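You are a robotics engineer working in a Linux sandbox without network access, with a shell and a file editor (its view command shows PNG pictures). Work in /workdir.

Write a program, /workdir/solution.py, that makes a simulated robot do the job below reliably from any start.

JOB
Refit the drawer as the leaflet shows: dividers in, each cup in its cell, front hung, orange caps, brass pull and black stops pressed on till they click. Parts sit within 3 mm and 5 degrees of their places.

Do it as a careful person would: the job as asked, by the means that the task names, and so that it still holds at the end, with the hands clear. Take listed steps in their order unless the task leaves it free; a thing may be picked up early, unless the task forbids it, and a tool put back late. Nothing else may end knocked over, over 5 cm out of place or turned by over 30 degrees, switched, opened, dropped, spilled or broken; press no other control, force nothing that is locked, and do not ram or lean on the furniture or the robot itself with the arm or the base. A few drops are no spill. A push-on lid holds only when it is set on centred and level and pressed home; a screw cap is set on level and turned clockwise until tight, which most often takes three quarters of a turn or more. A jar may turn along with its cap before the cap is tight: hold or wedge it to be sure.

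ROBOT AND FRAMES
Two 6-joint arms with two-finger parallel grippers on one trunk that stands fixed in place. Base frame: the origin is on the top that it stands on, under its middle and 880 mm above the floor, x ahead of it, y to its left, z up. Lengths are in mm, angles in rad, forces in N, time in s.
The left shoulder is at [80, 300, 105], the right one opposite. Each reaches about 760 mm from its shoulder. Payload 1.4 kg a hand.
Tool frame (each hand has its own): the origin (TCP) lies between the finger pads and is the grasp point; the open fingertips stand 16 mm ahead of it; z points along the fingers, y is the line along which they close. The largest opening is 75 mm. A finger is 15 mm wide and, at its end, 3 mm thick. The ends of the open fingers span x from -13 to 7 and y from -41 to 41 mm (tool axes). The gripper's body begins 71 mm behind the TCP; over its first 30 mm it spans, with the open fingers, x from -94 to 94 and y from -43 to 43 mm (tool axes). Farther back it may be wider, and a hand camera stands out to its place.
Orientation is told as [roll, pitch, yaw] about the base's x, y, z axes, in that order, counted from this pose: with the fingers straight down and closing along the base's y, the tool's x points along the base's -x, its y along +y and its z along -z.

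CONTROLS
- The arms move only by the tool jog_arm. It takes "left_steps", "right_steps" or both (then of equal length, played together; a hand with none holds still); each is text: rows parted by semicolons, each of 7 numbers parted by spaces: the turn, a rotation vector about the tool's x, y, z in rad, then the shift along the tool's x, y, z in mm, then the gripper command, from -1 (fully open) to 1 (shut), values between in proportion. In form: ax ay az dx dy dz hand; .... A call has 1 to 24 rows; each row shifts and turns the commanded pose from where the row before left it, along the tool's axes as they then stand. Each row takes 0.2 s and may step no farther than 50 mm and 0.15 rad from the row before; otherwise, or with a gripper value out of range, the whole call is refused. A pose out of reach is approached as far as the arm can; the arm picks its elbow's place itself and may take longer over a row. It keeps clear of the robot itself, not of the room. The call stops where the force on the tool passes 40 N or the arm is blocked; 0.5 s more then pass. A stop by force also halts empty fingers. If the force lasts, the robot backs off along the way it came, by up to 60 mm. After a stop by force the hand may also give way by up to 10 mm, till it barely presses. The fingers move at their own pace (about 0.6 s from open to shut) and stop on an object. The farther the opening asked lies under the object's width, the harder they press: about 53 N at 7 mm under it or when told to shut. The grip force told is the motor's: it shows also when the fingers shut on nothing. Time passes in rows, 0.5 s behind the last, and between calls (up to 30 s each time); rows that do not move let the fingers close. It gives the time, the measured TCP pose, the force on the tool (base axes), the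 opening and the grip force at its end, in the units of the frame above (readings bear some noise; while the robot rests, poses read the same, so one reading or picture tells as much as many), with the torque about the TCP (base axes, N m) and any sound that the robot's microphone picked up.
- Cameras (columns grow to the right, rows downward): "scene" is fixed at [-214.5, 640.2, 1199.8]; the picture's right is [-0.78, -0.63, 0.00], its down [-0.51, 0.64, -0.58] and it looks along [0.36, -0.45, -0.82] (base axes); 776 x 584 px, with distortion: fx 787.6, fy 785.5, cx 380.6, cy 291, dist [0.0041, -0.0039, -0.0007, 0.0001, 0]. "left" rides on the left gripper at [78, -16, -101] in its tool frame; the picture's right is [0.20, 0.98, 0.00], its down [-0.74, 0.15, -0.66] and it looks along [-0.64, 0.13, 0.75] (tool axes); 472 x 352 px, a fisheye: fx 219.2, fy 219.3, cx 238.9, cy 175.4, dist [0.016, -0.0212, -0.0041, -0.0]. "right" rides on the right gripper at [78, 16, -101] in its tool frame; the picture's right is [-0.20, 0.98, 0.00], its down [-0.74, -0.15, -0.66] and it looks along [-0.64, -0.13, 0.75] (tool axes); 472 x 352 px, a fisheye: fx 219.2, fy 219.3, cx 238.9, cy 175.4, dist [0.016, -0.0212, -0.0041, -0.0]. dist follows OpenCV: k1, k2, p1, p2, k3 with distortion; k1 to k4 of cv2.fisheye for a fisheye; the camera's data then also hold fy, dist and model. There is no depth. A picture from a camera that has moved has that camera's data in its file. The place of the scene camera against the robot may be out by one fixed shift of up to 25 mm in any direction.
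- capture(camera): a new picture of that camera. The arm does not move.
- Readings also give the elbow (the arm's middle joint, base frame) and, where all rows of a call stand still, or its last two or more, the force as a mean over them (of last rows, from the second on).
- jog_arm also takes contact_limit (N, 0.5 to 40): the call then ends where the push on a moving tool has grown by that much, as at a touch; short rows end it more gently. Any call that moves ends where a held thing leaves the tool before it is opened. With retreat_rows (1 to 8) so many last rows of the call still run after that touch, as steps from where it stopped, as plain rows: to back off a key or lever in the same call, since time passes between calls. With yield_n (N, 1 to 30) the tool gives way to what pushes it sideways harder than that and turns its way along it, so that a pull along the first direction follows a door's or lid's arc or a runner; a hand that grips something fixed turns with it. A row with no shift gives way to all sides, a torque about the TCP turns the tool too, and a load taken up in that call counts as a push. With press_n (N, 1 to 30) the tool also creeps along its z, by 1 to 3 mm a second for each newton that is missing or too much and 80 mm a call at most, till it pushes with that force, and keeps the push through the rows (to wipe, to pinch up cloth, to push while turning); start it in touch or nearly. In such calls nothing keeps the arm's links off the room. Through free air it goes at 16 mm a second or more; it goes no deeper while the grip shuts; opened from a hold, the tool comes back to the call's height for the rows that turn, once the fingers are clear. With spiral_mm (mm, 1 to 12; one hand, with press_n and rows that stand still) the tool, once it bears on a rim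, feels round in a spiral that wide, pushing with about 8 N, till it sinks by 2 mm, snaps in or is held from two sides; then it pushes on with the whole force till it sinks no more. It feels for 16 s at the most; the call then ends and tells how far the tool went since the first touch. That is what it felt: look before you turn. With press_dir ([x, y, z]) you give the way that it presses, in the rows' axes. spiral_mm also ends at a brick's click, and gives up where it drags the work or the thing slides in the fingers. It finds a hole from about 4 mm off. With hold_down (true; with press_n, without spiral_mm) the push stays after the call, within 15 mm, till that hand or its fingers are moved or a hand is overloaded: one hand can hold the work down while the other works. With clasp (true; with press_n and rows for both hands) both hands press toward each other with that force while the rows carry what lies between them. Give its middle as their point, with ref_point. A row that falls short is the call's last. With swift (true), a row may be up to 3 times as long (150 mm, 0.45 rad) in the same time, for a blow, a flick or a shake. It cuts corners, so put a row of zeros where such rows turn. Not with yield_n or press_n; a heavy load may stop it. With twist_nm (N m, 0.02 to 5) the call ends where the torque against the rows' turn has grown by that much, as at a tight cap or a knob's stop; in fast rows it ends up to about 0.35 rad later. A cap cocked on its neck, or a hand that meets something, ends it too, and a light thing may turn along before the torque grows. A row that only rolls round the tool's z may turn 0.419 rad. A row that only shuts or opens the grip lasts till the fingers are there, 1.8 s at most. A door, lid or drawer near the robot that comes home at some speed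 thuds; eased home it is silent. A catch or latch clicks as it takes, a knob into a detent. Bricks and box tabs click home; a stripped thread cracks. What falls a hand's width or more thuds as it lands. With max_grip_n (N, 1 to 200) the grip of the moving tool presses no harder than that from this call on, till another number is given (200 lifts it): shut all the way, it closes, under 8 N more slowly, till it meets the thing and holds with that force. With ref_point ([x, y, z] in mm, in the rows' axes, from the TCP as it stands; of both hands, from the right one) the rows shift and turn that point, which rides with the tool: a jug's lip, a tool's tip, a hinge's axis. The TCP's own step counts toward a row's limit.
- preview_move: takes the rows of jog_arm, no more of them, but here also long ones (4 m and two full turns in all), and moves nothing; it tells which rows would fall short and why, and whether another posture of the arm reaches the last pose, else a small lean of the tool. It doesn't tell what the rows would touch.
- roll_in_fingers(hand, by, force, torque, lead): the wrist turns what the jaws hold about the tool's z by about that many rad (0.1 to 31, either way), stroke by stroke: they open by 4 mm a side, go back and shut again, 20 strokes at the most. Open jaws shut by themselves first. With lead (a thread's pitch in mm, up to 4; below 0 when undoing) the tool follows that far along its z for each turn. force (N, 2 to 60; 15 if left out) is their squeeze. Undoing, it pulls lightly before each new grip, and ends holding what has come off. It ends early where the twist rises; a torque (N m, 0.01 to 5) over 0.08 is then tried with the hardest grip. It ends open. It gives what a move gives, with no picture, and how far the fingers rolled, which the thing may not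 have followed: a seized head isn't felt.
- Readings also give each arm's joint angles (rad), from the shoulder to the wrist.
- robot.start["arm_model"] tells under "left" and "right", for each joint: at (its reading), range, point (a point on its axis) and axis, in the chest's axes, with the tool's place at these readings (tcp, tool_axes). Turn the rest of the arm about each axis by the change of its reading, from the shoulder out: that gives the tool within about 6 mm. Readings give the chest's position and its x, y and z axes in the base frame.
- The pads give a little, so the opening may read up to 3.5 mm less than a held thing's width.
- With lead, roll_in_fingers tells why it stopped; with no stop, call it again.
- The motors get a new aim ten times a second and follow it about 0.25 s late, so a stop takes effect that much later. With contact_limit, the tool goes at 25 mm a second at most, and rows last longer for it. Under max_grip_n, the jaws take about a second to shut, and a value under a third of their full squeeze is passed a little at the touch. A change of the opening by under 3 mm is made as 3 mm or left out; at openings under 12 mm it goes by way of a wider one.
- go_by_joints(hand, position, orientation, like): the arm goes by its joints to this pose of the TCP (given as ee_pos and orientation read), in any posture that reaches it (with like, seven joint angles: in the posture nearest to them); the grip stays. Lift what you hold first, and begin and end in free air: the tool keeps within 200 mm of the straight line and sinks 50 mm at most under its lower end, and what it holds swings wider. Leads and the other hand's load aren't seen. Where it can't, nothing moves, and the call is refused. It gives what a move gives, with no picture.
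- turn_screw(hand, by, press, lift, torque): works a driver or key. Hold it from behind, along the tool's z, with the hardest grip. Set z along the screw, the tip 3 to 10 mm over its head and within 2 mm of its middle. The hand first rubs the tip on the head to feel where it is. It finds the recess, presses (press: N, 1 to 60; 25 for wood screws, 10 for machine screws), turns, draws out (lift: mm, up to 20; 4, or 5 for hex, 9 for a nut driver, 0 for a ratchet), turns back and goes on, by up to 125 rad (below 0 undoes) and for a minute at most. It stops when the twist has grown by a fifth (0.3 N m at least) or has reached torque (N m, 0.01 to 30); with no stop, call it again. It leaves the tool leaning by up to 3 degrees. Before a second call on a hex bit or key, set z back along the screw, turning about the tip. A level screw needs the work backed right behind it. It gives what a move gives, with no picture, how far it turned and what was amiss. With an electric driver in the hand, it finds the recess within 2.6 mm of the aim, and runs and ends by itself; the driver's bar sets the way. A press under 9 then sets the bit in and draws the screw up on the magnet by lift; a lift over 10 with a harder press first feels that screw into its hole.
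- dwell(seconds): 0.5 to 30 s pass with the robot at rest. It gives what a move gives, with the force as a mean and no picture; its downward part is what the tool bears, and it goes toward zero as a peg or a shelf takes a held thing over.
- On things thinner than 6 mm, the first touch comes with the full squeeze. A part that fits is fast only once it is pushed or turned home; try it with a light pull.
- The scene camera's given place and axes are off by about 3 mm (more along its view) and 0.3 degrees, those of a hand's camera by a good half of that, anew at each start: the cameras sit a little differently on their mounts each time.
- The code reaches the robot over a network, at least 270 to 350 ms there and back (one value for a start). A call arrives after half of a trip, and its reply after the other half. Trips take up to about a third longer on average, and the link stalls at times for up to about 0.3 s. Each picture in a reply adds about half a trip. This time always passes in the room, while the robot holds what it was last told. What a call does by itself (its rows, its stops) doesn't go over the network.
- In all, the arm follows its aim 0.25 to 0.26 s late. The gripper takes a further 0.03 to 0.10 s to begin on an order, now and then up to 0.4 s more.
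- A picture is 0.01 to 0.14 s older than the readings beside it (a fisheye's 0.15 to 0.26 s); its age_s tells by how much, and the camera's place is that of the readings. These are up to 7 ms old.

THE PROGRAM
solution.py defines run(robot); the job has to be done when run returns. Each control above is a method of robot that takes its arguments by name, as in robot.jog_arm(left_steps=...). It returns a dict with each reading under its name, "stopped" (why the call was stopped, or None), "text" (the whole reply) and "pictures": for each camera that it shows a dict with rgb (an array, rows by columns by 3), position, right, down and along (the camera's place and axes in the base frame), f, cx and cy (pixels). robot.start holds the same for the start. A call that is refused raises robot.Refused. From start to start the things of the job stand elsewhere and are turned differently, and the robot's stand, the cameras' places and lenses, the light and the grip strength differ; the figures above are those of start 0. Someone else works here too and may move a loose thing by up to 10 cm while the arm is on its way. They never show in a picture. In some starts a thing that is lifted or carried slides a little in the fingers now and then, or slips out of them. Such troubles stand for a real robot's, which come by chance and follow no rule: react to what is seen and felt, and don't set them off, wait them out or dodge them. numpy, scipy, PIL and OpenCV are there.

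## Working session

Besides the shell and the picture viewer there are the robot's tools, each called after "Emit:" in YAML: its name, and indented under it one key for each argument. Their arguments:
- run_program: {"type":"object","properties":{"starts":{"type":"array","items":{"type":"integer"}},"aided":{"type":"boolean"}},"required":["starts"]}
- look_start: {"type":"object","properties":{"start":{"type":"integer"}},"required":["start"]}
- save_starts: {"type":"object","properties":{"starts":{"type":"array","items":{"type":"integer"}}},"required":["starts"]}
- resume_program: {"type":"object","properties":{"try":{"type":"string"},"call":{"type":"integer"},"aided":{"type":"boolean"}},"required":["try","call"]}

Start 0 reads:
clock: 0.0
left_ee_pos: [397.6, 293.9, 117.6]
left_orientation: [-0.01, 0.003, 0.002]
left_contact_force: [1.0, -0.4, -0.2]
left_torque: [-0.01, -0.02, 0.02]
left_opening: 74.9
left_grip_force: 0.1
left_joint angles: [0.01, 0.431, 0.0, 1.328, 1.386, 1.56, 0.012]
left_elbow: [189.9, 299.0, 345.1]
right_ee_pos: [398.5, -293.8, 125.1]
right_orientation: [0.014, 0.007, -0.002]
right_contact_force: [-0.7, 0.9, -0.1]
right_torque: [0.02, -0.01, -0.02]
right_opening: 74.9
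right_grip_force: 0.0
right_joint angles: [0.01, 0.442, 0.0, 1.285, 1.422, 1.557, 0.012]
right_elbow: [193.1, -299.1, 344.0]
chest position: [0.1, 0.1, 105.2]
chest axes: [[1.0, 0.0, 0.0], [0.0, 1.0, 0.0], [0.0, 0.0, 1.0]]
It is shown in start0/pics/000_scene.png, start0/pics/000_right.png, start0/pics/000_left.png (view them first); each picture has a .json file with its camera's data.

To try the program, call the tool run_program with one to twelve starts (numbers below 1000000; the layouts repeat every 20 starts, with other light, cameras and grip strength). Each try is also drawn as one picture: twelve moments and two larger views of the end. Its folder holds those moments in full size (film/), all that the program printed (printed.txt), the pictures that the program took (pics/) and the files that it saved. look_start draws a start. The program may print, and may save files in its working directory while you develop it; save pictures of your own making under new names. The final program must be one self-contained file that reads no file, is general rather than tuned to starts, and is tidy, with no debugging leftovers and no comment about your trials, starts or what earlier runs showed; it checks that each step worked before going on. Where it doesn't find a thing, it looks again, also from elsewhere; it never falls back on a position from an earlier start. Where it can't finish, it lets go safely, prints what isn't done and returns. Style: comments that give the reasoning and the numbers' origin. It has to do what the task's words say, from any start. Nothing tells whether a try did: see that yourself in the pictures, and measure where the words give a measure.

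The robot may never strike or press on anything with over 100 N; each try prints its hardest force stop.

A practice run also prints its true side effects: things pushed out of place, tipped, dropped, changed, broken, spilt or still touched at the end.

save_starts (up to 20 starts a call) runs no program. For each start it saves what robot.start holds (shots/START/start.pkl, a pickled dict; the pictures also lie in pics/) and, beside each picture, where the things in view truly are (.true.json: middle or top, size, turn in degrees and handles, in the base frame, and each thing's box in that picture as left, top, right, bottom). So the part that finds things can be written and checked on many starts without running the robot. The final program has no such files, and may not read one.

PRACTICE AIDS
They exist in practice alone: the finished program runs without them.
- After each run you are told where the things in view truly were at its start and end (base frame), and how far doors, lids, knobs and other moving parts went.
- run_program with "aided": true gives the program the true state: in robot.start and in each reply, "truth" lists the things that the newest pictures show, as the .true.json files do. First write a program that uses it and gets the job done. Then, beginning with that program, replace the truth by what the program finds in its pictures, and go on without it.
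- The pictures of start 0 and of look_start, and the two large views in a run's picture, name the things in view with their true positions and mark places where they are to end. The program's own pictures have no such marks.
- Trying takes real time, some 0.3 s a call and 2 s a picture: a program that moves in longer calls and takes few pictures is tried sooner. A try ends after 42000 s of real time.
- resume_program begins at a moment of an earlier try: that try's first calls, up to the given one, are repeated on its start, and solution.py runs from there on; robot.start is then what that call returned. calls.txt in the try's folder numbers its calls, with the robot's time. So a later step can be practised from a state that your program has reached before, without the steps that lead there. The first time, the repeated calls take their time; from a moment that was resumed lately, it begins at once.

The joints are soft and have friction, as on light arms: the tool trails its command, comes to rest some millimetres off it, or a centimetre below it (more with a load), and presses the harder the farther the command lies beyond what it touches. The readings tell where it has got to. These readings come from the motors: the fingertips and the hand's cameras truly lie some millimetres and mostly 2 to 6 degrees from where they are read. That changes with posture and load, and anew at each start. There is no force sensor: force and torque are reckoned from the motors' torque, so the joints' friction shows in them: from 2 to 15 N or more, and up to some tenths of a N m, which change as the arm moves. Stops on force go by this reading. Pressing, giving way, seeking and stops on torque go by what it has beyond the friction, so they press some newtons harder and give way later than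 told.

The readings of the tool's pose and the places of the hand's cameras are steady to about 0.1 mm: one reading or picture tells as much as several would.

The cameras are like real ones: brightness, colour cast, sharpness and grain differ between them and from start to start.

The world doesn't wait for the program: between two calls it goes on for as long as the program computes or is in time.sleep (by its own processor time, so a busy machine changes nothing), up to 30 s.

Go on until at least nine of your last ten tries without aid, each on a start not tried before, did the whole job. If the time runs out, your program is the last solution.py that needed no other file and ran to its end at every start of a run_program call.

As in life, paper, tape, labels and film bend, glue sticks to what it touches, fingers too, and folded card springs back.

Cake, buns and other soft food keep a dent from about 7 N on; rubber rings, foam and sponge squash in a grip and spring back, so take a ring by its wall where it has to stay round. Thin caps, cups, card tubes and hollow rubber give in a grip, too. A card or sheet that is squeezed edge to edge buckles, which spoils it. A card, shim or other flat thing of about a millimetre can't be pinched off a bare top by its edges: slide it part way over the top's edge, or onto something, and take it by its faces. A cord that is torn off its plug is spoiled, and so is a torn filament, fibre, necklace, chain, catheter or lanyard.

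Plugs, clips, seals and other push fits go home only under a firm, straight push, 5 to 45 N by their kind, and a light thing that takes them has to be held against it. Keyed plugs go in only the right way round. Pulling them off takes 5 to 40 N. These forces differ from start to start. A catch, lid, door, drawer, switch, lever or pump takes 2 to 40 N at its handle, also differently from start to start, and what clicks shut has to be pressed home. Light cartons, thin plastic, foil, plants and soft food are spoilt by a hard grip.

```bash
cd /workdir; ls -laR . | head -50; nproc; free -g; python3 -c "import cv2, numpy, scipy; print(cv2.__version__, numpy.__version__, scipy.__version__)"; for f in start0/pics/*.json; do echo $f; cat $f; echo; done
```

```text
.:
total 16
drwxr-xr-x  4 agent agent 4096 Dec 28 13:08 .
drwxr-xr-x 22 root  root  4096 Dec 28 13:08 ..
drwxr-xr-x  2 agent agent 4096 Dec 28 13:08 pics
drwxr-xr-x  3 agent agent 4096 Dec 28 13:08 start0

./pics:
total 8
drwxr-xr-x 2 agent agent 4096 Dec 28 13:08 .
drwxr-xr-x 4 agent agent 4096 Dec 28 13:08 ..

./start0:
total 12
drwxr-xr-x 3 agent agent 4096 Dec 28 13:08 .
drwxr-xr-x 4 agent agent 4096 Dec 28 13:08 ..
drwxr-xr-x 2 agent agent 4096 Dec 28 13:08 pics

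./start0/pics:
total 1252
drwxr-xr-x 2 agent agent   4096 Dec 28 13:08 .
drwxr-xr-x 3 agent agent   4096 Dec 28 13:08 ..
-rw-r--r-- 1 agent agent    269 Jan  1  1970 000_left.json
-rw-r--r-- 1 agent agent 251204 Jan  1  1970 000_left.png
-rw-r--r-- 1 agent agent    270 Jan  1  1970 000_right.json
-rw-r--r-- 1 agent agent 262155 Jan  1  1970 000_right.png
-rw-r--r-- 1 agent agent    275 Jan  1  1970 000_scene.json
-rw-r--r-- 1 agent agent 738135 Jan  1  1970 000_scene.png
2
               total        used        free      shared  buff/cache   available
Mem:               3           0           3           0           0           3
Swap:              0           0           0
4.12.0 2.3.5 1.16.1
start0/pics/000_left.json
{"position": [320.5, 278.7, 220.5], "right": [-0.2037, 0.979, -0.0098], "down": [0.7407, 0.1606, 0.6523], "along": [0.6403, 0.1257, -0.7579], "f": 219.2, "cx": 238.9, "cy": 175.4, "fy": 219.3, "dist": [0.016, -0.0212, -0.0041, -0.0], "model": "fisheye", "age_s": 0.247}
start0/pics/000_right.json
{"position": [322.1, -279.3, 226.4], "right": [0.2049, 0.9787, 0.0108], "down": [0.7434, -0.1628, 0.6487], "along": [0.6367, -0.1249, -0.761], "f": 219.2, "cx": 238.9, "cy": 175.4, "fy": 219.3, "dist": [0.016, -0.0212, -0.0041, -0.0], "model": "fisheye", "age_s": 0.215}
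start0/pics/000_scene.json
{"position": [-214.5, 640.2, 1199.8], "right": [-0.7785, -0.6276, 0.0], "down": [-0.5119, 0.635, -0.5786], "along": [0.3631, -0.4504, -0.8156], "f": 787.6, "cx": 380.6, "cy": 291.0, "fy": 785.5, "dist": [0.0041, -0.0039, -0.0007, 0.0001, 0], "model": "radial", "age_s": 0.03}
```

View /workdir/start0/pics/000_scene.png

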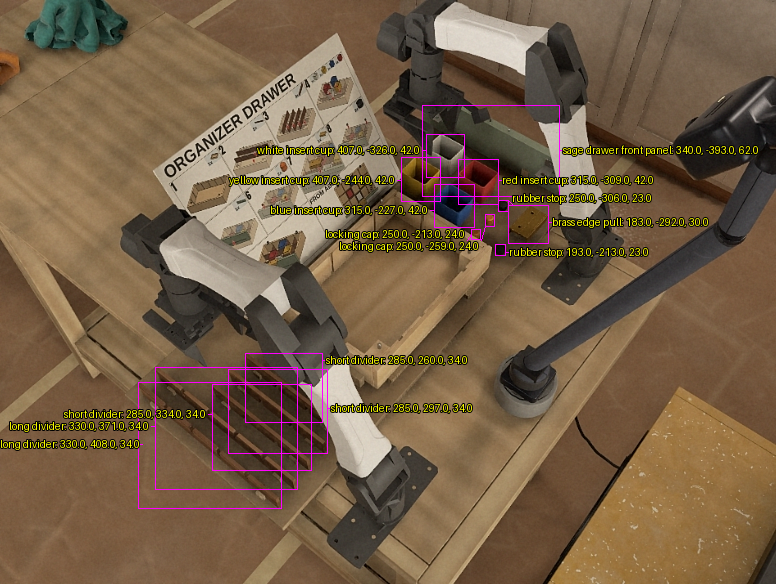

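View /workdir/start0/pics/000_right.png

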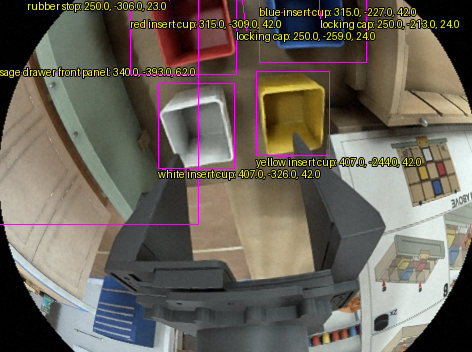

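View /workdir/start0/pics/000_left.png

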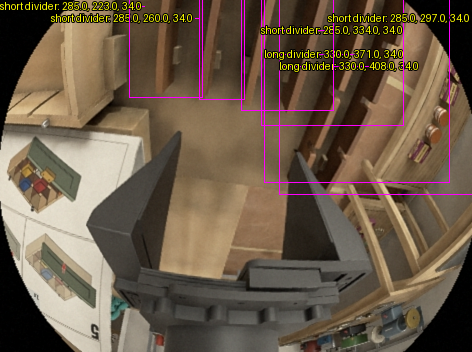

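Emit:
save_starts:
  starts: [0,1,2,3,4,5,6,7,8,9,10,11,12,13,14,15,16,17,18,19]

```text
shots/0: start.pkl, pics/000_scene.true.json, pics/000_right.true.json, pics/000_left.true.json
shots/1: start.pkl, pics/000_scene.true.json, pics/000_right.true.json, pics/000_left.true.json
shots/2: start.pkl, pics/000_scene.true.json, pics/000_right.true.json, pics/000_left.true.json
shots/3: start.pkl, pics/000_scene.true.json, pics/000_right.true.json, pics/000_left.true.json
shots/4: start.pkl, pics/000_scene.true.json, pics/000_right.true.json, pics/000_left.true.json
shots/5: start.pkl, pics/000_scene.true.json, pics/000_right.true.json, pics/000_left.true.json
shots/6: start.pkl, pics/000_scene.true.json, pics/000_right.true.json, pics/000_left.true.json
shots/7: start.pkl, pics/000_scene.true.json, pics/000_right.true.json, pics/000_left.true.json
shots/8: start.pkl, pics/000_scene.true.json, pics/000_right.true.json, pics/000_left.true.json
shots/9: start.pkl, pics/000_scene.true.json, pics/000_right.true.json, pics/000_left.true.json
shots/10: start.pkl, pics/000_scene.true.json, pics/000_right.true.json, pics/000_left.true.json
shots/11: start.pkl, pics/000_scene.true.json, pics/000_right.true.json, pics/000_left.true.json
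shots/12: start.pkl, pics/000_scene.true.json, pics/000_right.true.json, pics/000_left.true.json
shots/13: start.pkl, pics/000_scene.true.json, pics/000_right.true.json, pics/000_left.true.json
shots/14: start.pkl, pics/000_scene.true.json, pics/000_right.true.json, pics/000_left.true.json
shots/15: start.pkl, pics/000_scene.true.json, pics/000_right.true.json, pics/000_left.true.json
shots/16: start.pkl, pics/000_scene.true.json, pics/000_right.true.json, pics/000_left.true.json
shots/17: start.pkl, pics/000_scene.true.json, pics/000_right.true.json, pics/000_left.true.json
shots/18: start.pkl, pics/000_scene.true.json, pics/000_right.true.json, pics/000_left.true.json
shots/19: start.pkl, pics/000_scene.true.json, pics/000_right.true.json, pics/000_left.true.json
```

Emit:
look_start:
  start: 1

```text
clock: 0.0
left_ee_pos: [396.4, 294.1, 117.4]
left_orientation: [-0.011, 0.005, 0.002]
left_contact_force: [-0.5, 0.5, 0.0]
left_torque: [0.0, -0.02, 0.02]
left_opening: 74.9
left_grip_force: 0.0
left_joint angles: [0.01, 0.429, 0.0, 1.332, 1.386, 1.56, 0.012]
left_elbow: [190.0, 299.0, 345.0]
right_ee_pos: [398.1, -294.0, 124.4]
right_orientation: [0.012, 0.011, -0.005]
right_contact_force: [1.3, 0.3, 0.2]
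right_torque: [-0.02, 0.04, 0.01]
right_opening: 74.9
right_grip_force: 0.1
right_joint angles: [0.01, 0.443, 0.0, 1.285, 1.422, 1.559, 0.014]
right_elbow: [193.0, -298.9, 344.0]
chest position: [-0.2, 0.1, 104.9]
chest axes: [[1.0, 0.0, 0.0], [0.0, 1.0, 0.0], [0.0, 0.0, 1.0]]
pictures: runs/002_start1/pics/000_scene.png, runs/002_start1/pics/000_right.png, runs/002_start1/pics/000_left.png
```

```bash
cd /workdir; ls -R shots/0 runs; for f in shots/0/pics/*.true.json; do echo $f; cat $f; echo; done; python3 -c "
import pickle
d=pickle.load(open('shots/0/start.pkl','rb'))
for k,v in d.items():
    if k!='pictures': print(k, v)
for k,v in d['pictures'].items(): print(k, {a:(b if a!='rgb' else b.shape) for a,b in v.items()})
"
```

```text
runs:
002_start1

runs/002_start1:
pics

runs/002_start1/pics:
000_left.json
000_left.png
000_right.json
000_right.png
000_scene.json
000_scene.png

shots/0:
pics
start.pkl

shots/0/pics:
000_left.json
000_left.png
000_left.true.json
000_right.json
000_right.png
000_right.true.json
000_scene.json
000_scene.png
000_scene.true.json
shots/0/pics/000_left.true.json
{"time_s": 0.0, "things": [{"name": "long divider", "centre": [330.0, 408.0, 34.0], "size": [306.0, 6.0, 36.0], "yaw": 0.0, "tilt": 0, "foot_top_z": [16.0, 52.0], "box": [279, -65, 474, 194]}, {"name": "long divider", "centre": [330.0, 371.0, 34.0], "size": [306.0, 6.0, 36.0], "yaw": 0.0, "tilt": 0, "foot_top_z": [16.0, 52.0], "box": [264, -67, 449, 182]}, {"name": "short divider", "centre": [285.0, 334.0, 34.0], "size": [206.0, 6.0, 36.0], "yaw": 0.0, "tilt": 0, "foot_top_z": [16.0, 52.0], "box": [261, -67, 403, 125]}, {"name": "short divider", "centre": [285.0, 297.0, 34.0], "size": [206.0, 6.0, 36.0], "yaw": 0.0, "tilt": 0, "foot_top_z": [16.0, 52.0], "box": [241, -68, 333, 110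]}, {"name": "short divider", "centre": [285.0, 260.0, 34.0], "size": [206.0, 6.0, 36.0], "yaw": 0.0, "tilt": 0, "foot_top_z": [16.0, 52.0], "box": [199, -68, 244, 99]}, {"name": "short divider", "centre": [285.0, 223.0, 34.0], "size": [206.0, 6.0, 36.0], "yaw": 0.0, "tilt": 0, "foot_top_z": [16.0, 52.0], "box": [129, -66, 202, 97]}, {"name": "sage drawer front panel", "centre": [340.0, -393.0, 62.0], "size": [360.0, 53.0, 92.0], "yaw": 0.0, "tilt": 0, "foot_top_z": [16.0, 108.0]}, {"name": "red insert cup", "centre": [315.0, -309.0, 42.0], "size": [52.0, 60.0, 52.0], "yaw": -90.0, "tilt": 0, "foot_top_z": [16.0, 68.0]}, {"name": "blue insert cup", "centre": [315.0, -227.0, 42.0], "size": [52.0, 60.0, 52.0], "yaw": -90.0, "tilt": 0, "foot_top_z": [16.0, 68.0]}, {"name": "yellow insert cup", "centre": [407.0, -244.0, 42.0], "size": [52.0, 60.0, 52.0], "yaw": -90.0, "tilt": 0, "foot_top_z": [16.0, 68.0]}, {"name": "white insert cup", "centre": [407.0, -326.0, 42.0], "size": [52.0, 60.0, 52.0], "yaw": -90.0, "tilt": 0, "foot_top_z": [16.0, 68.0]}, {"name": "brass edge pull", "centre": [183.0, -292.0, 30.0], "size": [72.0, 41.0, 16.0], "yaw": -90.0, "tilt": 0, "foot_top_z": [22.0, 38.0]}, {"name": "locking cap", "centre": [250.0, -213.0, 24.0], "size": [16.0, 16.0, 16.0], "yaw": -90.0, "tilt": 0, "foot_top_z": [16.0, 32.0]}, {"name": "rubber stop", "centre": [250.0, -306.0, 23.0], "size": [18.0, 18.0, 14.0], "yaw": -90.0, "tilt": 0, "foot_top_z": [16.0, 30.0]}, {"name": "locking cap", "centre": [250.0, -259.0, 24.0], "size": [16.0, 16.0, 16.0], "yaw": -90.0, "tilt": 0, "foot_top_z": [16.0, 32.0]}, {"name": "rubber stop", "centre": [193.0, -213.0, 23.0], "size": [18.0, 18.0, 14.0], "yaw": -90.0, "tilt": 0, "foot_top_z": [16.0, 30.0]}]}
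shots/0/pics/000_right.true.json
{"time_s": 0.0, "things": [{"name": "long divider", "centre": [330.0, 408.0, 34.0], "size": [306.0, 6.0, 36.0], "yaw": 0.0, "tilt": 0, "foot_top_z": [16.0, 52.0]}, {"name": "long divider", "centre": [330.0, 371.0, 34.0], "size": [306.0, 6.0, 36.0], "yaw": 0.0, "tilt": 0, "foot_top_z": [16.0, 52.0]}, {"name": "short divider", "centre": [285.0, 334.0, 34.0], "size": [206.0, 6.0, 36.0], "yaw": 0.0, "tilt": 0, "foot_top_z": [16.0, 52.0]}, {"name": "short divider", "centre": [285.0, 297.0, 34.0], "size": [206.0, 6.0, 36.0], "yaw": 0.0, "tilt": 0, "foot_top_z": [16.0, 52.0]}, {"name": "short divider", "centre": [285.0, 260.0, 34.0], "size": [206.0, 6.0, 36.0], "yaw": 0.0, "tilt": 0, "foot_top_z": [16.0, 52.0]}, {"name": "short divider", "centre": [285.0, 223.0, 34.0], "size": [206.0, 6.0, 36.0], "yaw": 0.0, "tilt": 0, "foot_top_z": [16.0, 52.0]}, {"name": "sage drawer front panel", "centre": [340.0, -393.0, 62.0], "size": [360.0, 53.0, 92.0], "yaw": 0.0, "tilt": 0, "foot_top_z": [16.0, 108.0], "box": [-3, -65, 198, 224]}, {"name": "red insert cup", "centre": [315.0, -309.0, 42.0], "size": [52.0, 60.0, 52.0], "yaw": -90.0, "tilt": 0, "foot_top_z": [16.0, 68.0], "box": [130, -24, 236, 74]}, {"name": "blue insert cup", "centre": [315.0, -227.0, 42.0], "size": [52.0, 60.0, 52.0], "yaw": -90.0, "tilt": 0, "foot_top_z": [16.0, 68.0], "box": [259, -38, 366, 62]}, {"name": "yellow insert cup", "centre": [407.0, -244.0, 42.0], "size": [52.0, 60.0, 52.0], "yaw": -90.0, "tilt": 0, "foot_top_z": [16.0, 68.0], "box": [256, 71, 329, 155]}, {"name": "white insert cup", "centre": [407.0, -326.0, 42.0], "size": [52.0, 60.0, 52.0], "yaw": -90.0, "tilt": 0, "foot_top_z": [16.0, 68.0], "box": [158, 83, 234, 168]}, {"name": "brass edge pull", "centre": [183.0, -292.0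, 30.0], "size": [72.0, 41.0, 16.0], "yaw": -90.0, "tilt": 0, "foot_top_z": [22.0, 38.0]}, {"name": "locking cap", "centre": [250.0, -213.0, 24.0], "size": [16.0, 16.0, 16.0], "yaw": -90.0, "tilt": 0, "foot_top_z": [16.0, 32.0], "box": [283, -62, 316, -40]}, {"name": "rubber stop", "centre": [250.0, -306.0, 23.0], "size": [18.0, 18.0, 14.0], "yaw": -90.0, "tilt": 0, "foot_top_z": [16.0, 30.0], "box": [173, -52, 205, -29]}, {"name": "locking cap", "centre": [250.0, -259.0, 24.0], "size": [16.0, 16.0, 16.0], "yaw": -90.0, "tilt": 0, "foot_top_z": [16.0, 32.0], "box": [236, -60, 257, -42]}, {"name": "rubber stop", "centre": [193.0, -213.0, 23.0], "size": [18.0, 18.0, 14.0], "yaw": -90.0, "tilt": 0, "foot_top_z": [16.0, 30.0]}]}
shots/0/pics/000_scene.true.json
{"time_s": 0.0, "things": [{"name": "long divider", "centre": [330.0, 408.0, 34.0], "size": [306.0, 6.0, 36.0], "yaw": 0.0, "tilt": 0, "foot_top_z": [16.0, 52.0], "box": [138, 382, 281, 508]}, {"name": "long divider", "centre": [330.0, 371.0, 34.0], "size": [306.0, 6.0, 36.0], "yaw": 0.0, "tilt": 0, "foot_top_z": [16.0, 52.0], "box": [155, 367, 297, 489]}, {"name": "short divider", "centre": [285.0, 334.0, 34.0], "size": [206.0, 6.0, 36.0], "yaw": 0.0, "tilt": 0, "foot_top_z": [16.0, 52.0], "box": [212, 384, 311, 470]}, {"name": "short divider", "centre": [285.0, 297.0, 34.0], "size": [206.0, 6.0, 36.0], "yaw": 0.0, "tilt": 0, "foot_top_z": [16.0, 52.0], "box": [228, 369, 327, 453]}, {"name": "short divider", "centre": [285.0, 260.0, 34.0], "size": [206.0, 6.0, 36.0], "yaw": 0.0, "tilt": 0, "foot_top_z": [16.0, 52.0], "box": [245, 353, 322, 422]}, {"name": "short divider", "centre": [285.0, 223.0, 34.0], "size": [206.0, 6.0, 36.0], "yaw": 0.0, "tilt": 0, "foot_top_z": [16.0, 52.0]}, {"name": "sage drawer front panel",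 "centre": [340.0, -393.0, 62.0], "size": [360.0, 53.0, 92.0], "yaw": 0.0, "tilt": 0, "foot_top_z": [16.0, 108.0], "box": [422, 105, 559, 196]}, {"name": "red insert cup", "centre": [315.0, -309.0, 42.0], "size": [52.0, 60.0, 52.0], "yaw": -90.0, "tilt": 0, "foot_top_z": [16.0, 68.0], "box": [458, 159, 498, 204]}, {"name": "blue insert cup", "centre": [315.0, -227.0, 42.0], "size": [52.0, 60.0, 52.0], "yaw": -90.0, "tilt": 0, "foot_top_z": [16.0, 68.0], "box": [434, 184, 474, 227]}, {"name": "yellow insert cup", "centre": [407.0, -244.0, 42.0], "size": [52.0, 60.0, 52.0], "yaw": -90.0, "tilt": 0, "foot_top_z": [16.0, 68.0], "box": [401, 157, 440, 201]}, {"name": "white insert cup", "centre": [407.0, -326.0, 42.0], "size": [52.0, 60.0, 52.0], "yaw": -90.0, "tilt": 0, "foot_top_z": [16.0, 68.0], "box": [426, 134, 464, 177]}, {"name": "brass edge pull", "centre": [183.0, -292.0, 30.0], "size": [72.0, 41.0, 16.0], "yaw": -90.0, "tilt": 0, "foot_top_z": [22.0, 38.0], "box": [508, 205, 548, 243]}, {"name": "locking cap", "centre": [250.0, -213.0, 24.0], "size": [16.0, 16.0, 16.0], "yaw": -90.0, "tilt": 0, "foot_top_z": [16.0, 32.0], "box": [471, 229, 480, 239]}, {"name": "rubber stop", "centre": [250.0, -306.0, 23.0], "size": [18.0, 18.0, 14.0], "yaw": -90.0, "tilt": 0, "foot_top_z": [16.0, 30.0], "box": [498, 200, 508, 211]}, {"name": "locking cap", "centre": [250.0, -259.0, 24.0], "size": [16.0, 16.0, 16.0], "yaw": -90.0, "tilt": 0, "foot_top_z": [16.0, 32.0], "box": [485, 214, 494, 226]}, {"name": "rubber stop", "centre": [193.0, -213.0, 23.0], "size": [18.0, 18.0, 14.0], "yaw": -90.0, "tilt": 0, "foot_top_z": [16.0, 30.0], "box": [495, 244, 505, 255]}]}
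stopped None
text clock: 0.0
left_ee_pos: [397.6, 293.9, 117.6]
left_orientation: [-0.01, 0.003, 0.002]
left_contact_force: [1.0, -0.4, -0.2]
left_torque: [-0.01, -0.02, 0.02]
left_opening: 74.9
left_grip_force: 0.1
left_joint angles: [0.01, 0.431, 0.0, 1.328, 1.386, 1.56, 0.012]
left_elbow: [189.9, 299.0, 345.1]
right_ee_pos: [398.5, -293.8, 125.1]
right_orientation: [0.014, 0.007, -0.002]
right_contact_force: [-0.7, 0.9, -0.1]
right_torque: [0.02, -0.01, -0.02]
right_opening: 74.9
right_grip_force: 0.0
right_joint angles: [0.01, 0.442, 0.0, 1.285, 1.422, 1.557, 0.012]
right_elbow: [193.1, -299.1, 344.0]
chest position: [0.1, 0.1, 105.2]
chest axes: [[1.0, 0.0, 0.0], [0.0, 1.0, 0.0], [0.0, 0.0, 1.0]]
clock 0.0
left_ee_pos [397.6, 293.9, 117.6]
left_orientation [-0.01, 0.003, 0.002]
left_contact_force [1.0, -0.4, -0.2]
left_torque [-0.01, -0.02, 0.02]
left_opening 74.9
left_grip_force 0.1
left_joint angles [0.01, 0.431, 0.0, 1.328, 1.386, 1.56, 0.012]
left_elbow [189.9, 299.0, 345.1]
right_ee_pos [398.5, -293.8, 125.1]
right_orientation [0.014, 0.007, -0.002]
right_contact_force [-0.7, 0.9, -0.1]
right_torque [0.02, -0.01, -0.02]
right_opening 74.9
right_grip_force 0.0
right_joint angles [0.01, 0.442, 0.0, 1.285, 1.422, 1.557, 0.012]
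right_elbow [193.1, -299.1, 344.0]
chest position [0.1, 0.1, 105.2]
chest axes [[1.0, 0.0, 0.0], [0.0, 1.0, 0.0], [0.0, 0.0, 1.0]]
arm_model {'left': {'at': [0.01117, 0.43179, 0.0, 1.3282, 1.38492, 1.56032, 0.01204], 'range': [[-2.58309, 3.01942], [-1.53589, 2.05949], [0.0, 0.0], [0.03491, 3.05433], [-1.53589, 1.53589], [0.03491, 3.10669], [-2.05949, 2.05949]], 'point': [[60.0, 300.0, -40.9], [80.0, 299.8, 0.0], [80.0, 299.8, 0.0], [190.5, 298.5, 239.8], [442.4, 295.7, 252.6], [481.6, 295.3, 178.5], [442.0, 295.4, 143.3]], 'axis': [[0.0, 0.0, -1.0], [0.0111, 0.9999, 0.0], [0.0, 0.0, 0.0], [0.0111, 0.9999, 0.0], [0.0111, 0.9999, 0.0], [0.9999, -0.0111, -0.0034], [0.0036, 0.0105, 0.9999]], 'slides': [False, False, False, False, False, False, False], 'tcp': [397.5, 294.0, 12.5], 'tool_axes': [[-1.0, -0.0009, 0.0036], [-0.001, 0.9999, -0.0105], [-0.0036, -0.0105, -0.9999]]}, 'right': {'at': [0.01012, 0.44244, 0.0, 1.28439, 1.42244, 1.55753, 0.01169], 'range': [[-2.58309, 3.01942], [-1.53589, 2.05949], [0.0, 0.0], [0.03491, 3.05433], [-1.53589, 1.53589], [0.03491, 3.10669], [-2.05949, 2.05949]], 'point': [[60.0, -300.0, -40.9], [80.0, -299.8, 0.0], [80.0, -299.8, 0.0], [193.0, -298.6, 238.6], [444.4, -296.1, 259.8], [483.3, -295.7, 185.5], [443.5, -295.6, 150.5]], 'axis': [[0.0, 0.0, 1.0], [-0.0102, 0.9999, 0.0], [0.0, 0.0, 0.0], [-0.0102, 0.9999, 0.0], [-0.0102, 0.9999, 0.0], [-0.9999, -0.0102, 0.0076], [-0.0077, 0.0132, -0.9999]], 'slides': [False, False, False, False, False, False, False], 'tcp': [398.5, -293.8, 19.9], 'tool_axes': [[-1.0, 0.0015, 0.0077], [0.0016, 0.9999, 0.0132], [-0.0077, 0.0132, -0.9999]]}}
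scene {'position': array([-214.5,  640.2, 1199.8]), 'right': array([-0.7785, -0.6276,  0.    ]), 'down': array([-0.5119,  0.635 , -0.5786]), 'along': array([ 0.3631, -0.4504, -0.8156]), 'f': 787.6, 'cx': 380.6, 'cy': 291.0, 'fy': 785.5, 'dist': array([ 0.0041, -0.0039, -0.0007,  0.0001,  0.    ]), 'model': 'radial', 'age_s': 0.03, 'rgb': (584, 776, 3)}
right {'position': array([ 322.1, -279.3,  226.4]), 'right': array([0.2049, 0.9787, 0.0108]), 'down': array([ 0.7434, -0.1628,  0.6487]), 'along': array([ 0.6367, -0.1249, -0.761 ]), 'f': 219.2, 'cx': 238.9, 'cy': 175.4, 'fy': 219.3, 'dist': array([ 0.016 , -0.0212, -0.0041, -0.    ]), 'model': 'fisheye', 'age_s': 0.215, 'rgb': (352, 472, 3)}
left {'position': array([320.5, 278.7, 220.5]), 'right': array([-0.2037,  0.979 , -0.0098]), 'down': array([0.7407, 0.1606, 0.6523]), 'along': array([ 0.6403,  0.1257, -0.7579]), 'f': 219.2, 'cx': 238.9, 'cy': 175.4, 'fy': 219.3, 'dist': array([ 0.016 , -0.0212, -0.0041, -0.    ]), 'model': 'fisheye', 'age_s': 0.247, 'rgb': (352, 472, 3)}
```

View /workdir/runs/002_start1/pics/000_scene.png

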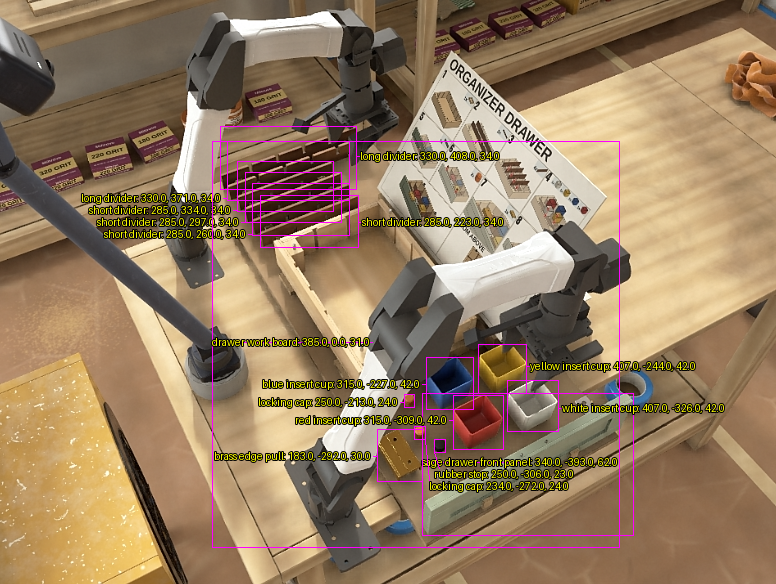

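```bash
cd /workdir; python3 -c "
import pickle, json
for s in range(20):
    d=pickle.load(open(f'shots/{s}/start.pkl','rb'))
    th={}
    for c in ['scene','left','right']:
        for t in json.load(open(f'shots/{s}/pics/000_{c}.true.json'))['things']:
            th[(t['name'],tuple(t['centre']))]=t
    print('==',s, d['pictures']['scene']['position'], d['pictures']['scene']['f'], d['pictures']['scene']['rgb'].shape, d['pictures']['left']['f'], d['pictures']['left']['rgb'].shape, d['left_ee_pos'], d['right_ee_pos'])
    for k in sorted(th): 
        t=th[k]; print('   ',t['name'],t['centre'],t['size'],t['yaw'],{a:b for a,b in t.items() if a not in ('name','centre','size','yaw','box','tilt','foot_top_z')})
" > layouts.txt; head -80 layouts.txt; grep == layouts.txt
```

```text
== 0 [-214.5  640.2 1199.8] 787.6 (584, 776, 3) 219.2 (352, 472, 3) [397.6, 293.9, 117.6] [398.5, -293.8, 125.1]
    blue insert cup [315.0, -227.0, 42.0] [52.0, 60.0, 52.0] -90.0 {}
    brass edge pull [183.0, -292.0, 30.0] [72.0, 41.0, 16.0] -90.0 {}
    locking cap [250.0, -259.0, 24.0] [16.0, 16.0, 16.0] -90.0 {}
    locking cap [250.0, -213.0, 24.0] [16.0, 16.0, 16.0] -90.0 {}
    long divider [330.0, 371.0, 34.0] [306.0, 6.0, 36.0] 0.0 {}
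    long divider [330.0, 408.0, 34.0] [306.0, 6.0, 36.0] 0.0 {}
    red insert cup [315.0, -309.0, 42.0] [52.0, 60.0, 52.0] -90.0 {}
    rubber stop [193.0, -213.0, 23.0] [18.0, 18.0, 14.0] -90.0 {}
    rubber stop [250.0, -306.0, 23.0] [18.0, 18.0, 14.0] -90.0 {}
    sage drawer front panel [340.0, -393.0, 62.0] [360.0, 53.0, 92.0] 0.0 {}
    short divider [285.0, 223.0, 34.0] [206.0, 6.0, 36.0] 0.0 {}
    short divider [285.0, 260.0, 34.0] [206.0, 6.0, 36.0] 0.0 {}
    short divider [285.0, 297.0, 34.0] [206.0, 6.0, 36.0] 0.0 {}
    short divider [285.0, 334.0, 34.0] [206.0, 6.0, 36.0] 0.0 {}
    white insert cup [407.0, -326.0, 42.0] [52.0, 60.0, 52.0] -90.0 {}
    yellow insert cup [407.0, -244.0, 42.0] [52.0, 60.0, 52.0] -90.0 {}
== 1 [-123.9 -778.4 1145.1] 787.6 (584, 776, 3) 219.2 (352, 472, 3) [396.4, 294.1, 117.4] [398.1, -294.0, 124.4]
    blue insert cup [315.0, -227.0, 42.0] [52.0, 60.0, 52.0] -90.0 {}
    brass edge pull [183.0, -292.0, 30.0] [72.0, 41.0, 16.0] -90.0 {}
    drawer work board [385.0, 0.0, 31.0] [860.0, 470.0, 61.0] -90.0 {}
    locking cap [234.0, -272.0, 24.0] [16.0, 16.0, 16.0] -141.0 {}
    locking cap [250.0, -213.0, 24.0] [16.0, 16.0, 16.0] -90.0 {}
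    long divider [330.0, 371.0, 34.0] [306.0, 6.0, 36.0] 0.0 {}
    long divider [330.0, 408.0, 34.0] [306.0, 6.0, 36.0] 0.0 {}
    red insert cup [315.0, -309.0, 42.0] [52.0, 60.0, 52.0] -90.0 {}
    rubber stop [250.0, -306.0, 23.0] [18.0, 18.0, 14.0] -90.0 {}
    sage drawer front panel [340.0, -393.0, 62.0] [360.0, 53.0, 92.0] 0.0 {}
    short divider [285.0, 223.0, 34.0] [206.0, 6.0, 36.0] 0.0 {}
    short divider [285.0, 260.0, 34.0] [206.0, 6.0, 36.0] 0.0 {}
    short divider [285.0, 297.0, 34.0] [206.0, 6.0, 36.0] 0.0 {}
    short divider [285.0, 334.0, 34.0] [206.0, 6.0, 36.0] 0.0 {}
    white insert cup [407.0, -326.0, 42.0] [52.0, 60.0, 52.0] -90.0 {}
    yellow insert cup [407.0, -244.0, 42.0] [52.0, 60.0, 52.0] -90.0 {}
== 2 [-129.   802.2 1114.7] 787.6 (584, 776, 3) 219.2 (352, 472, 3) [397.0, 294.0, 118.0] [397.9, -294.0, 125.0]
    blue insert cup [315.0, -227.0, 42.0] [52.0, 60.0, 52.0] -90.0 {}
    brass edge pull [183.0, -292.0, 30.0] [72.0, 41.0, 16.0] -90.0 {}
    drawer work board [385.0, 0.0, 31.0] [860.0, 470.0, 61.0] -90.0 {}
    locking cap [250.0, -259.0, 24.0] [16.0, 16.0, 16.0] -90.0 {}
    locking cap [250.0, -213.0, 24.0] [16.0, 16.0, 16.0] -90.0 {}
    long divider [330.0, 371.0, 34.0] [306.0, 6.0, 36.0] 0.0 {}
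    long divider [330.0, 408.0, 34.0] [306.0, 6.0, 36.0] 0.0 {}
    red insert cup [315.0, -309.0, 42.0] [52.0, 60.0, 52.0] -90.0 {}
    rubber stop [250.0, -306.0, 23.0] [18.0, 18.0, 14.0] -90.0 {}
    sage drawer front panel [340.0, -393.0, 62.0] [360.0, 53.0, 92.0] 0.0 {}
    short divider [285.0, 223.0, 34.0] [206.0, 6.0, 36.0] 0.0 {}
    short divider [285.0, 260.0, 34.0] [206.0, 6.0, 36.0] 0.0 {}
    short divider [285.0, 297.0, 34.0] [206.0, 6.0, 36.0] 0.0 {}
    short divider [285.0, 334.0, 34.0] [206.0, 6.0, 36.0] 0.0 {}
    white insert cup [407.0, -326.0, 42.0] [52.0, 60.0, 52.0] -90.0 {}
    yellow insert cup [407.0, -244.0, 42.0] [52.0, 60.0, 52.0] -90.0 {}
== 3 [ -65.1 -836.2  443.3] 757.8 (584, 776, 3) 219.2 (352, 472, 3) [397.7, 293.7, 117.2] [397.9, -294.8, 125.2]
    blue insert cup [315.0, -227.0, 42.0] [52.0, 60.0, 52.0] -90.0 {}
    brass edge pull [183.0, -292.0, 30.0] [72.0, 41.0, 16.0] -90.0 {}
    locking cap [250.0, -259.0, 24.0] [16.0, 16.0, 16.0] -90.0 {}
    locking cap [250.0, -213.0, 24.0] [16.0, 16.0, 16.0] -90.0 {}
    long divider [330.0, 371.0, 34.0] [306.0, 6.0, 36.0] 0.0 {}
    long divider [330.0, 408.0, 34.0] [306.0, 6.0, 36.0] 0.0 {}
    red insert cup [315.0, -309.0, 42.0] [52.0, 60.0, 52.0] -90.0 {}
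    rubber stop [193.0, -213.0, 23.0] [18.0, 18.0, 14.0] -90.0 {}
    rubber stop [257.0, -299.0, 23.0] [18.0, 18.0, 14.0] -136.0 {}
    sage drawer front panel [340.0, -393.0, 62.0] [360.0, 53.0, 92.0] 0.0 {}
    short divider [285.0, 223.0, 34.0] [206.0, 6.0, 36.0] 0.0 {}
    short divider [285.0, 260.0, 34.0] [206.0, 6.0, 36.0] 0.0 {}
    short divider [285.0, 297.0, 34.0] [206.0, 6.0, 36.0] 0.0 {}
    short divider [285.0, 334.0, 34.0] [206.0, 6.0, 36.0] 0.0 {}
    white insert cup [407.0, -326.0, 42.0] [52.0, 60.0, 52.0] -90.0 {}
    yellow insert cup [407.0, -244.0, 42.0] [52.0, 60.0, 52.0] -90.0 {}
== 4 [-955.7 1674.5  861.1] 787.6 (584, 776, 3) 219.2 (352, 472, 3) [397.5, 294.1, 120.4] [397.0, -294.1, 126.6]
    blue insert cup [315.0, -227.0, 42.0] [52.0, 60.0, 52.0] -90.0 {}
    brass edge pull [183.0, -292.0, 30.0] [72.0, 41.0, 16.0] -90.0 {}
    locking cap [250.0, -259.0, 24.0] [16.0, 16.0, 16.0] -90.0 {}
    locking cap [250.0, -213.0, 24.0] [16.0, 16.0, 16.0] -90.0 {}
    long divider [330.0, 371.0, 34.0] [306.0, 6.0, 36.0] 0.0 {}
    long divider [330.0, 408.0, 34.0] [306.0, 6.0, 36.0] 0.0 {}
    red insert cup [315.0, -309.0, 42.0] [52.0, 60.0, 52.0] -90.0 {}
    rubber stop [193.0, -213.0, 23.0] [18.0, 18.0, 14.0] -90.0 {}
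    rubber stop [250.0, -306.0, 23.0] [18.0, 18.0, 14.0] -90.0 {}
    sage drawer front panel [340.0, -393.0, 62.0] [360.0, 53.0, 92.0] 0.0 {}
    short divider [285.0, 223.0, 34.0] [206.0, 6.0, 36.0] 0.0 {}
== 0 [-214.5  640.2 1199.8] 787.6 (584, 776, 3) 219.2 (352, 472, 3) [397.6, 293.9, 117.6] [398.5, -293.8, 125.1]
== 1 [-123.9 -778.4 1145.1] 787.6 (584, 776, 3) 219.2 (352, 472, 3) [396.4, 294.1, 117.4] [398.1, -294.0, 124.4]
== 2 [-129.   802.2 1114.7] 787.6 (584, 776, 3) 219.2 (352, 472, 3) [397.0, 294.0, 118.0] [397.9, -294.0, 125.0]
== 3 [ -65.1 -836.2  443.3] 757.8 (584, 776, 3) 219.2 (352, 472, 3) [397.7, 293.7, 117.2] [397.9, -294.8, 125.2]
== 4 [-955.7 1674.5  861.1] 787.6 (584, 776, 3) 219.2 (352, 472, 3) [397.5, 294.1, 120.4] [397.0, -294.1, 126.6]
== 5 [-458.9  928.5 1399.3] 787.6 (584, 776, 3) 219.2 (352, 472, 3) [397.3, 293.6, 107.3] [399.1, -294.2, 124.4]
== 6 [-507.6  948.8 1347.1] 787.6 (584, 776, 3) 219.2 (352, 472, 3) [397.6, 293.8, 117.7] [397.9, -293.9, 125.1]
== 7 [ -671.6 -1065.3  1107.6] 787.6 (584, 776, 3) 219.2 (352, 472, 3) [397.2, 293.8, 117.3] [397.3, -294.2, 125.0]
== 8 [-1017.5 -1376.4  1308.6] 787.6 (584, 776, 3) 219.2 (352, 472, 3) [397.7, 293.6, 117.3] [397.9, -294.3, 124.7]
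== 9 [-308.4  773.3 1049.6] 787.6 (584, 776, 3) 219.2 (352, 472, 3) [397.7, 294.5, 116.5] [398.8, -294.3, 124.3]
== 10 [-167.4  787.7 1110.3] 787.6 (584, 776, 3) 219.2 (352, 472, 3) [397.4, 294.3, 117.3] [398.3, -294.0, 125.0]
== 11 [ -9.9 593.1 859.7] 593.5 (584, 776, 3) 219.2 (352, 472, 3) [396.9, 294.0, 117.2] [397.6, -293.8, 124.9]
== 12 [-213.7  597.6 1226.8] 787.6 (584, 776, 3) 219.2 (352, 472, 3) [397.7, 294.0, 116.4] [398.0, -294.3, 124.0]
== 13 [-512.8 1030.9 1272.8] 787.6 (584, 776, 3) 219.2 (352, 472, 3) [396.5, 293.9, 117.7] [397.1, -294.3, 124.8]
== 14 [-439.8 1039.1 1314.4] 787.6 (584, 776, 3) 219.2 (352, 472, 3) [397.6, 293.9, 116.4] [398.2, -294.8, 124.7]
== 15 [-148.4  842.9 1067.7] 787.6 (584, 776, 3) 219.2 (352, 472, 3) [397.4, 293.4, 117.5] [397.7, -295.0, 124.8]
== 16 [  6.4 550.9 902.4] 587.9 (584, 776, 3) 219.2 (352, 472, 3) [397.4, 294.6, 117.6] [398.1, -294.6, 125.3]
== 17 [-420.4  711.  1013.5] 787.6 (584, 776, 3) 219.2 (352, 472, 3) [398.5, 294.9, 117.0] [397.9, -294.8, 124.5]
== 18 [-283.1  611.4 1182.9] 787.6 (584, 776, 3) 219.2 (352, 472, 3) [397.3, 293.6, 117.3] [397.9, -294.4, 124.7]
== 19 [-417.2 1034.1 1333.1] 787.6 (584, 776, 3) 219.2 (352, 472, 3) [397.6, 294.3, 117.8] [397.4, -294.4, 125.6]
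```

```bash
cd /workdir; mkdir -p v; python3 -c "
from PIL import Image
for k in range(0,20,4):
    im=Image.new('RGB',(776*2,584*2))
    for i in range(4):
        a=Image.open(f'shots/{k+i}/pics/000_scene.png'); im.paste(a,((i%2)*776,(i//2)*584))
    im.save(f'v/sc{k}.png')
"
```

```text
(no output)
```

```bash
cd /workdir; grep -v == layouts.txt | sort | uniq -c
```

```text
     18     blue insert cup [315.0, -227.0, 42.0] [52.0, 60.0, 52.0] -90.0 {}
      1     blue insert cup [316.0, -213.0, 42.0] [52.0, 60.0, 52.0] -128.0 {}
      1     blue insert cup [328.0, -224.0, 42.0] [52.0, 60.0, 52.0] 12.0 {}
     20     brass edge pull [183.0, -292.0, 30.0] [72.0, 41.0, 16.0] -90.0 {}
      4     drawer work board [385.0, 0.0, 31.0] [860.0, 470.0, 61.0] -90.0 {}
      1     locking cap [232.0, -271.0, 24.0] [16.0, 16.0, 16.0] 127.0 {}
      1     locking cap [234.0, -272.0, 24.0] [16.0, 16.0, 16.0] -141.0 {}
      1     locking cap [239.0, -222.0, 24.0] [16.0, 16.0, 16.0] 65.0 {}
      1     locking cap [248.0, -222.0, 24.0] [16.0, 16.0, 16.0] 28.0 {}
     17     locking cap [250.0, -213.0, 24.0] [16.0, 16.0, 16.0] -90.0 {}
     18     locking cap [250.0, -259.0, 24.0] [16.0, 16.0, 16.0] -90.0 {}
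      1     locking cap [255.0, -199.0, 24.0] [16.0, 16.0, 16.0] 151.0 {}
     20     long divider [330.0, 371.0, 34.0] [306.0, 6.0, 36.0] 0.0 {}
     20     long divider [330.0, 408.0, 34.0] [306.0, 6.0, 36.0] 0.0 {}
     20     red insert cup [315.0, -309.0, 42.0] [52.0, 60.0, 52.0] -90.0 {}
      1     rubber stop [180.0, -210.0, 23.0] [18.0, 18.0, 14.0] 11.0 {}
     14     rubber stop [193.0, -213.0, 23.0] [18.0, 18.0, 14.0] -90.0 {}
      1     rubber stop [195.0, -199.0, 23.0] [18.0, 18.0, 14.0] -26.0 {}
      1     rubber stop [233.0, -321.0, 23.0] [18.0, 18.0, 14.0] -107.0 {}
      1     rubber stop [243.0, -298.0, 23.0] [18.0, 18.0, 14.0] -41.0 {}
     16     rubber stop [250.0, -306.0, 23.0] [18.0, 18.0, 14.0] -90.0 {}
      1     rubber stop [255.0, -324.0, 23.0] [18.0, 18.0, 14.0] 93.0 {}
      1     rubber stop [257.0, -299.0, 23.0] [18.0, 18.0, 14.0] -136.0 {}
     20     sage drawer front panel [340.0, -393.0, 62.0] [360.0, 53.0, 92.0] 0.0 {}
     20     short divider [285.0, 223.0, 34.0] [206.0, 6.0, 36.0] 0.0 {}
     20     short divider [285.0, 260.0, 34.0] [206.0, 6.0, 36.0] 0.0 {}
     20     short divider [285.0, 297.0, 34.0] [206.0, 6.0, 36.0] 0.0 {}
     20     short divider [285.0, 334.0, 34.0] [206.0, 6.0, 36.0] 0.0 {}
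      1     white insert cup [395.0, -315.0, 42.0] [52.0, 60.0, 52.0] -99.0 {}
     19     white insert cup [407.0, -326.0, 42.0] [52.0, 60.0, 52.0] -90.0 {}
     20     yellow insert cup [407.0, -244.0, 42.0] [52.0, 60.0, 52.0] -90.0 {}
```

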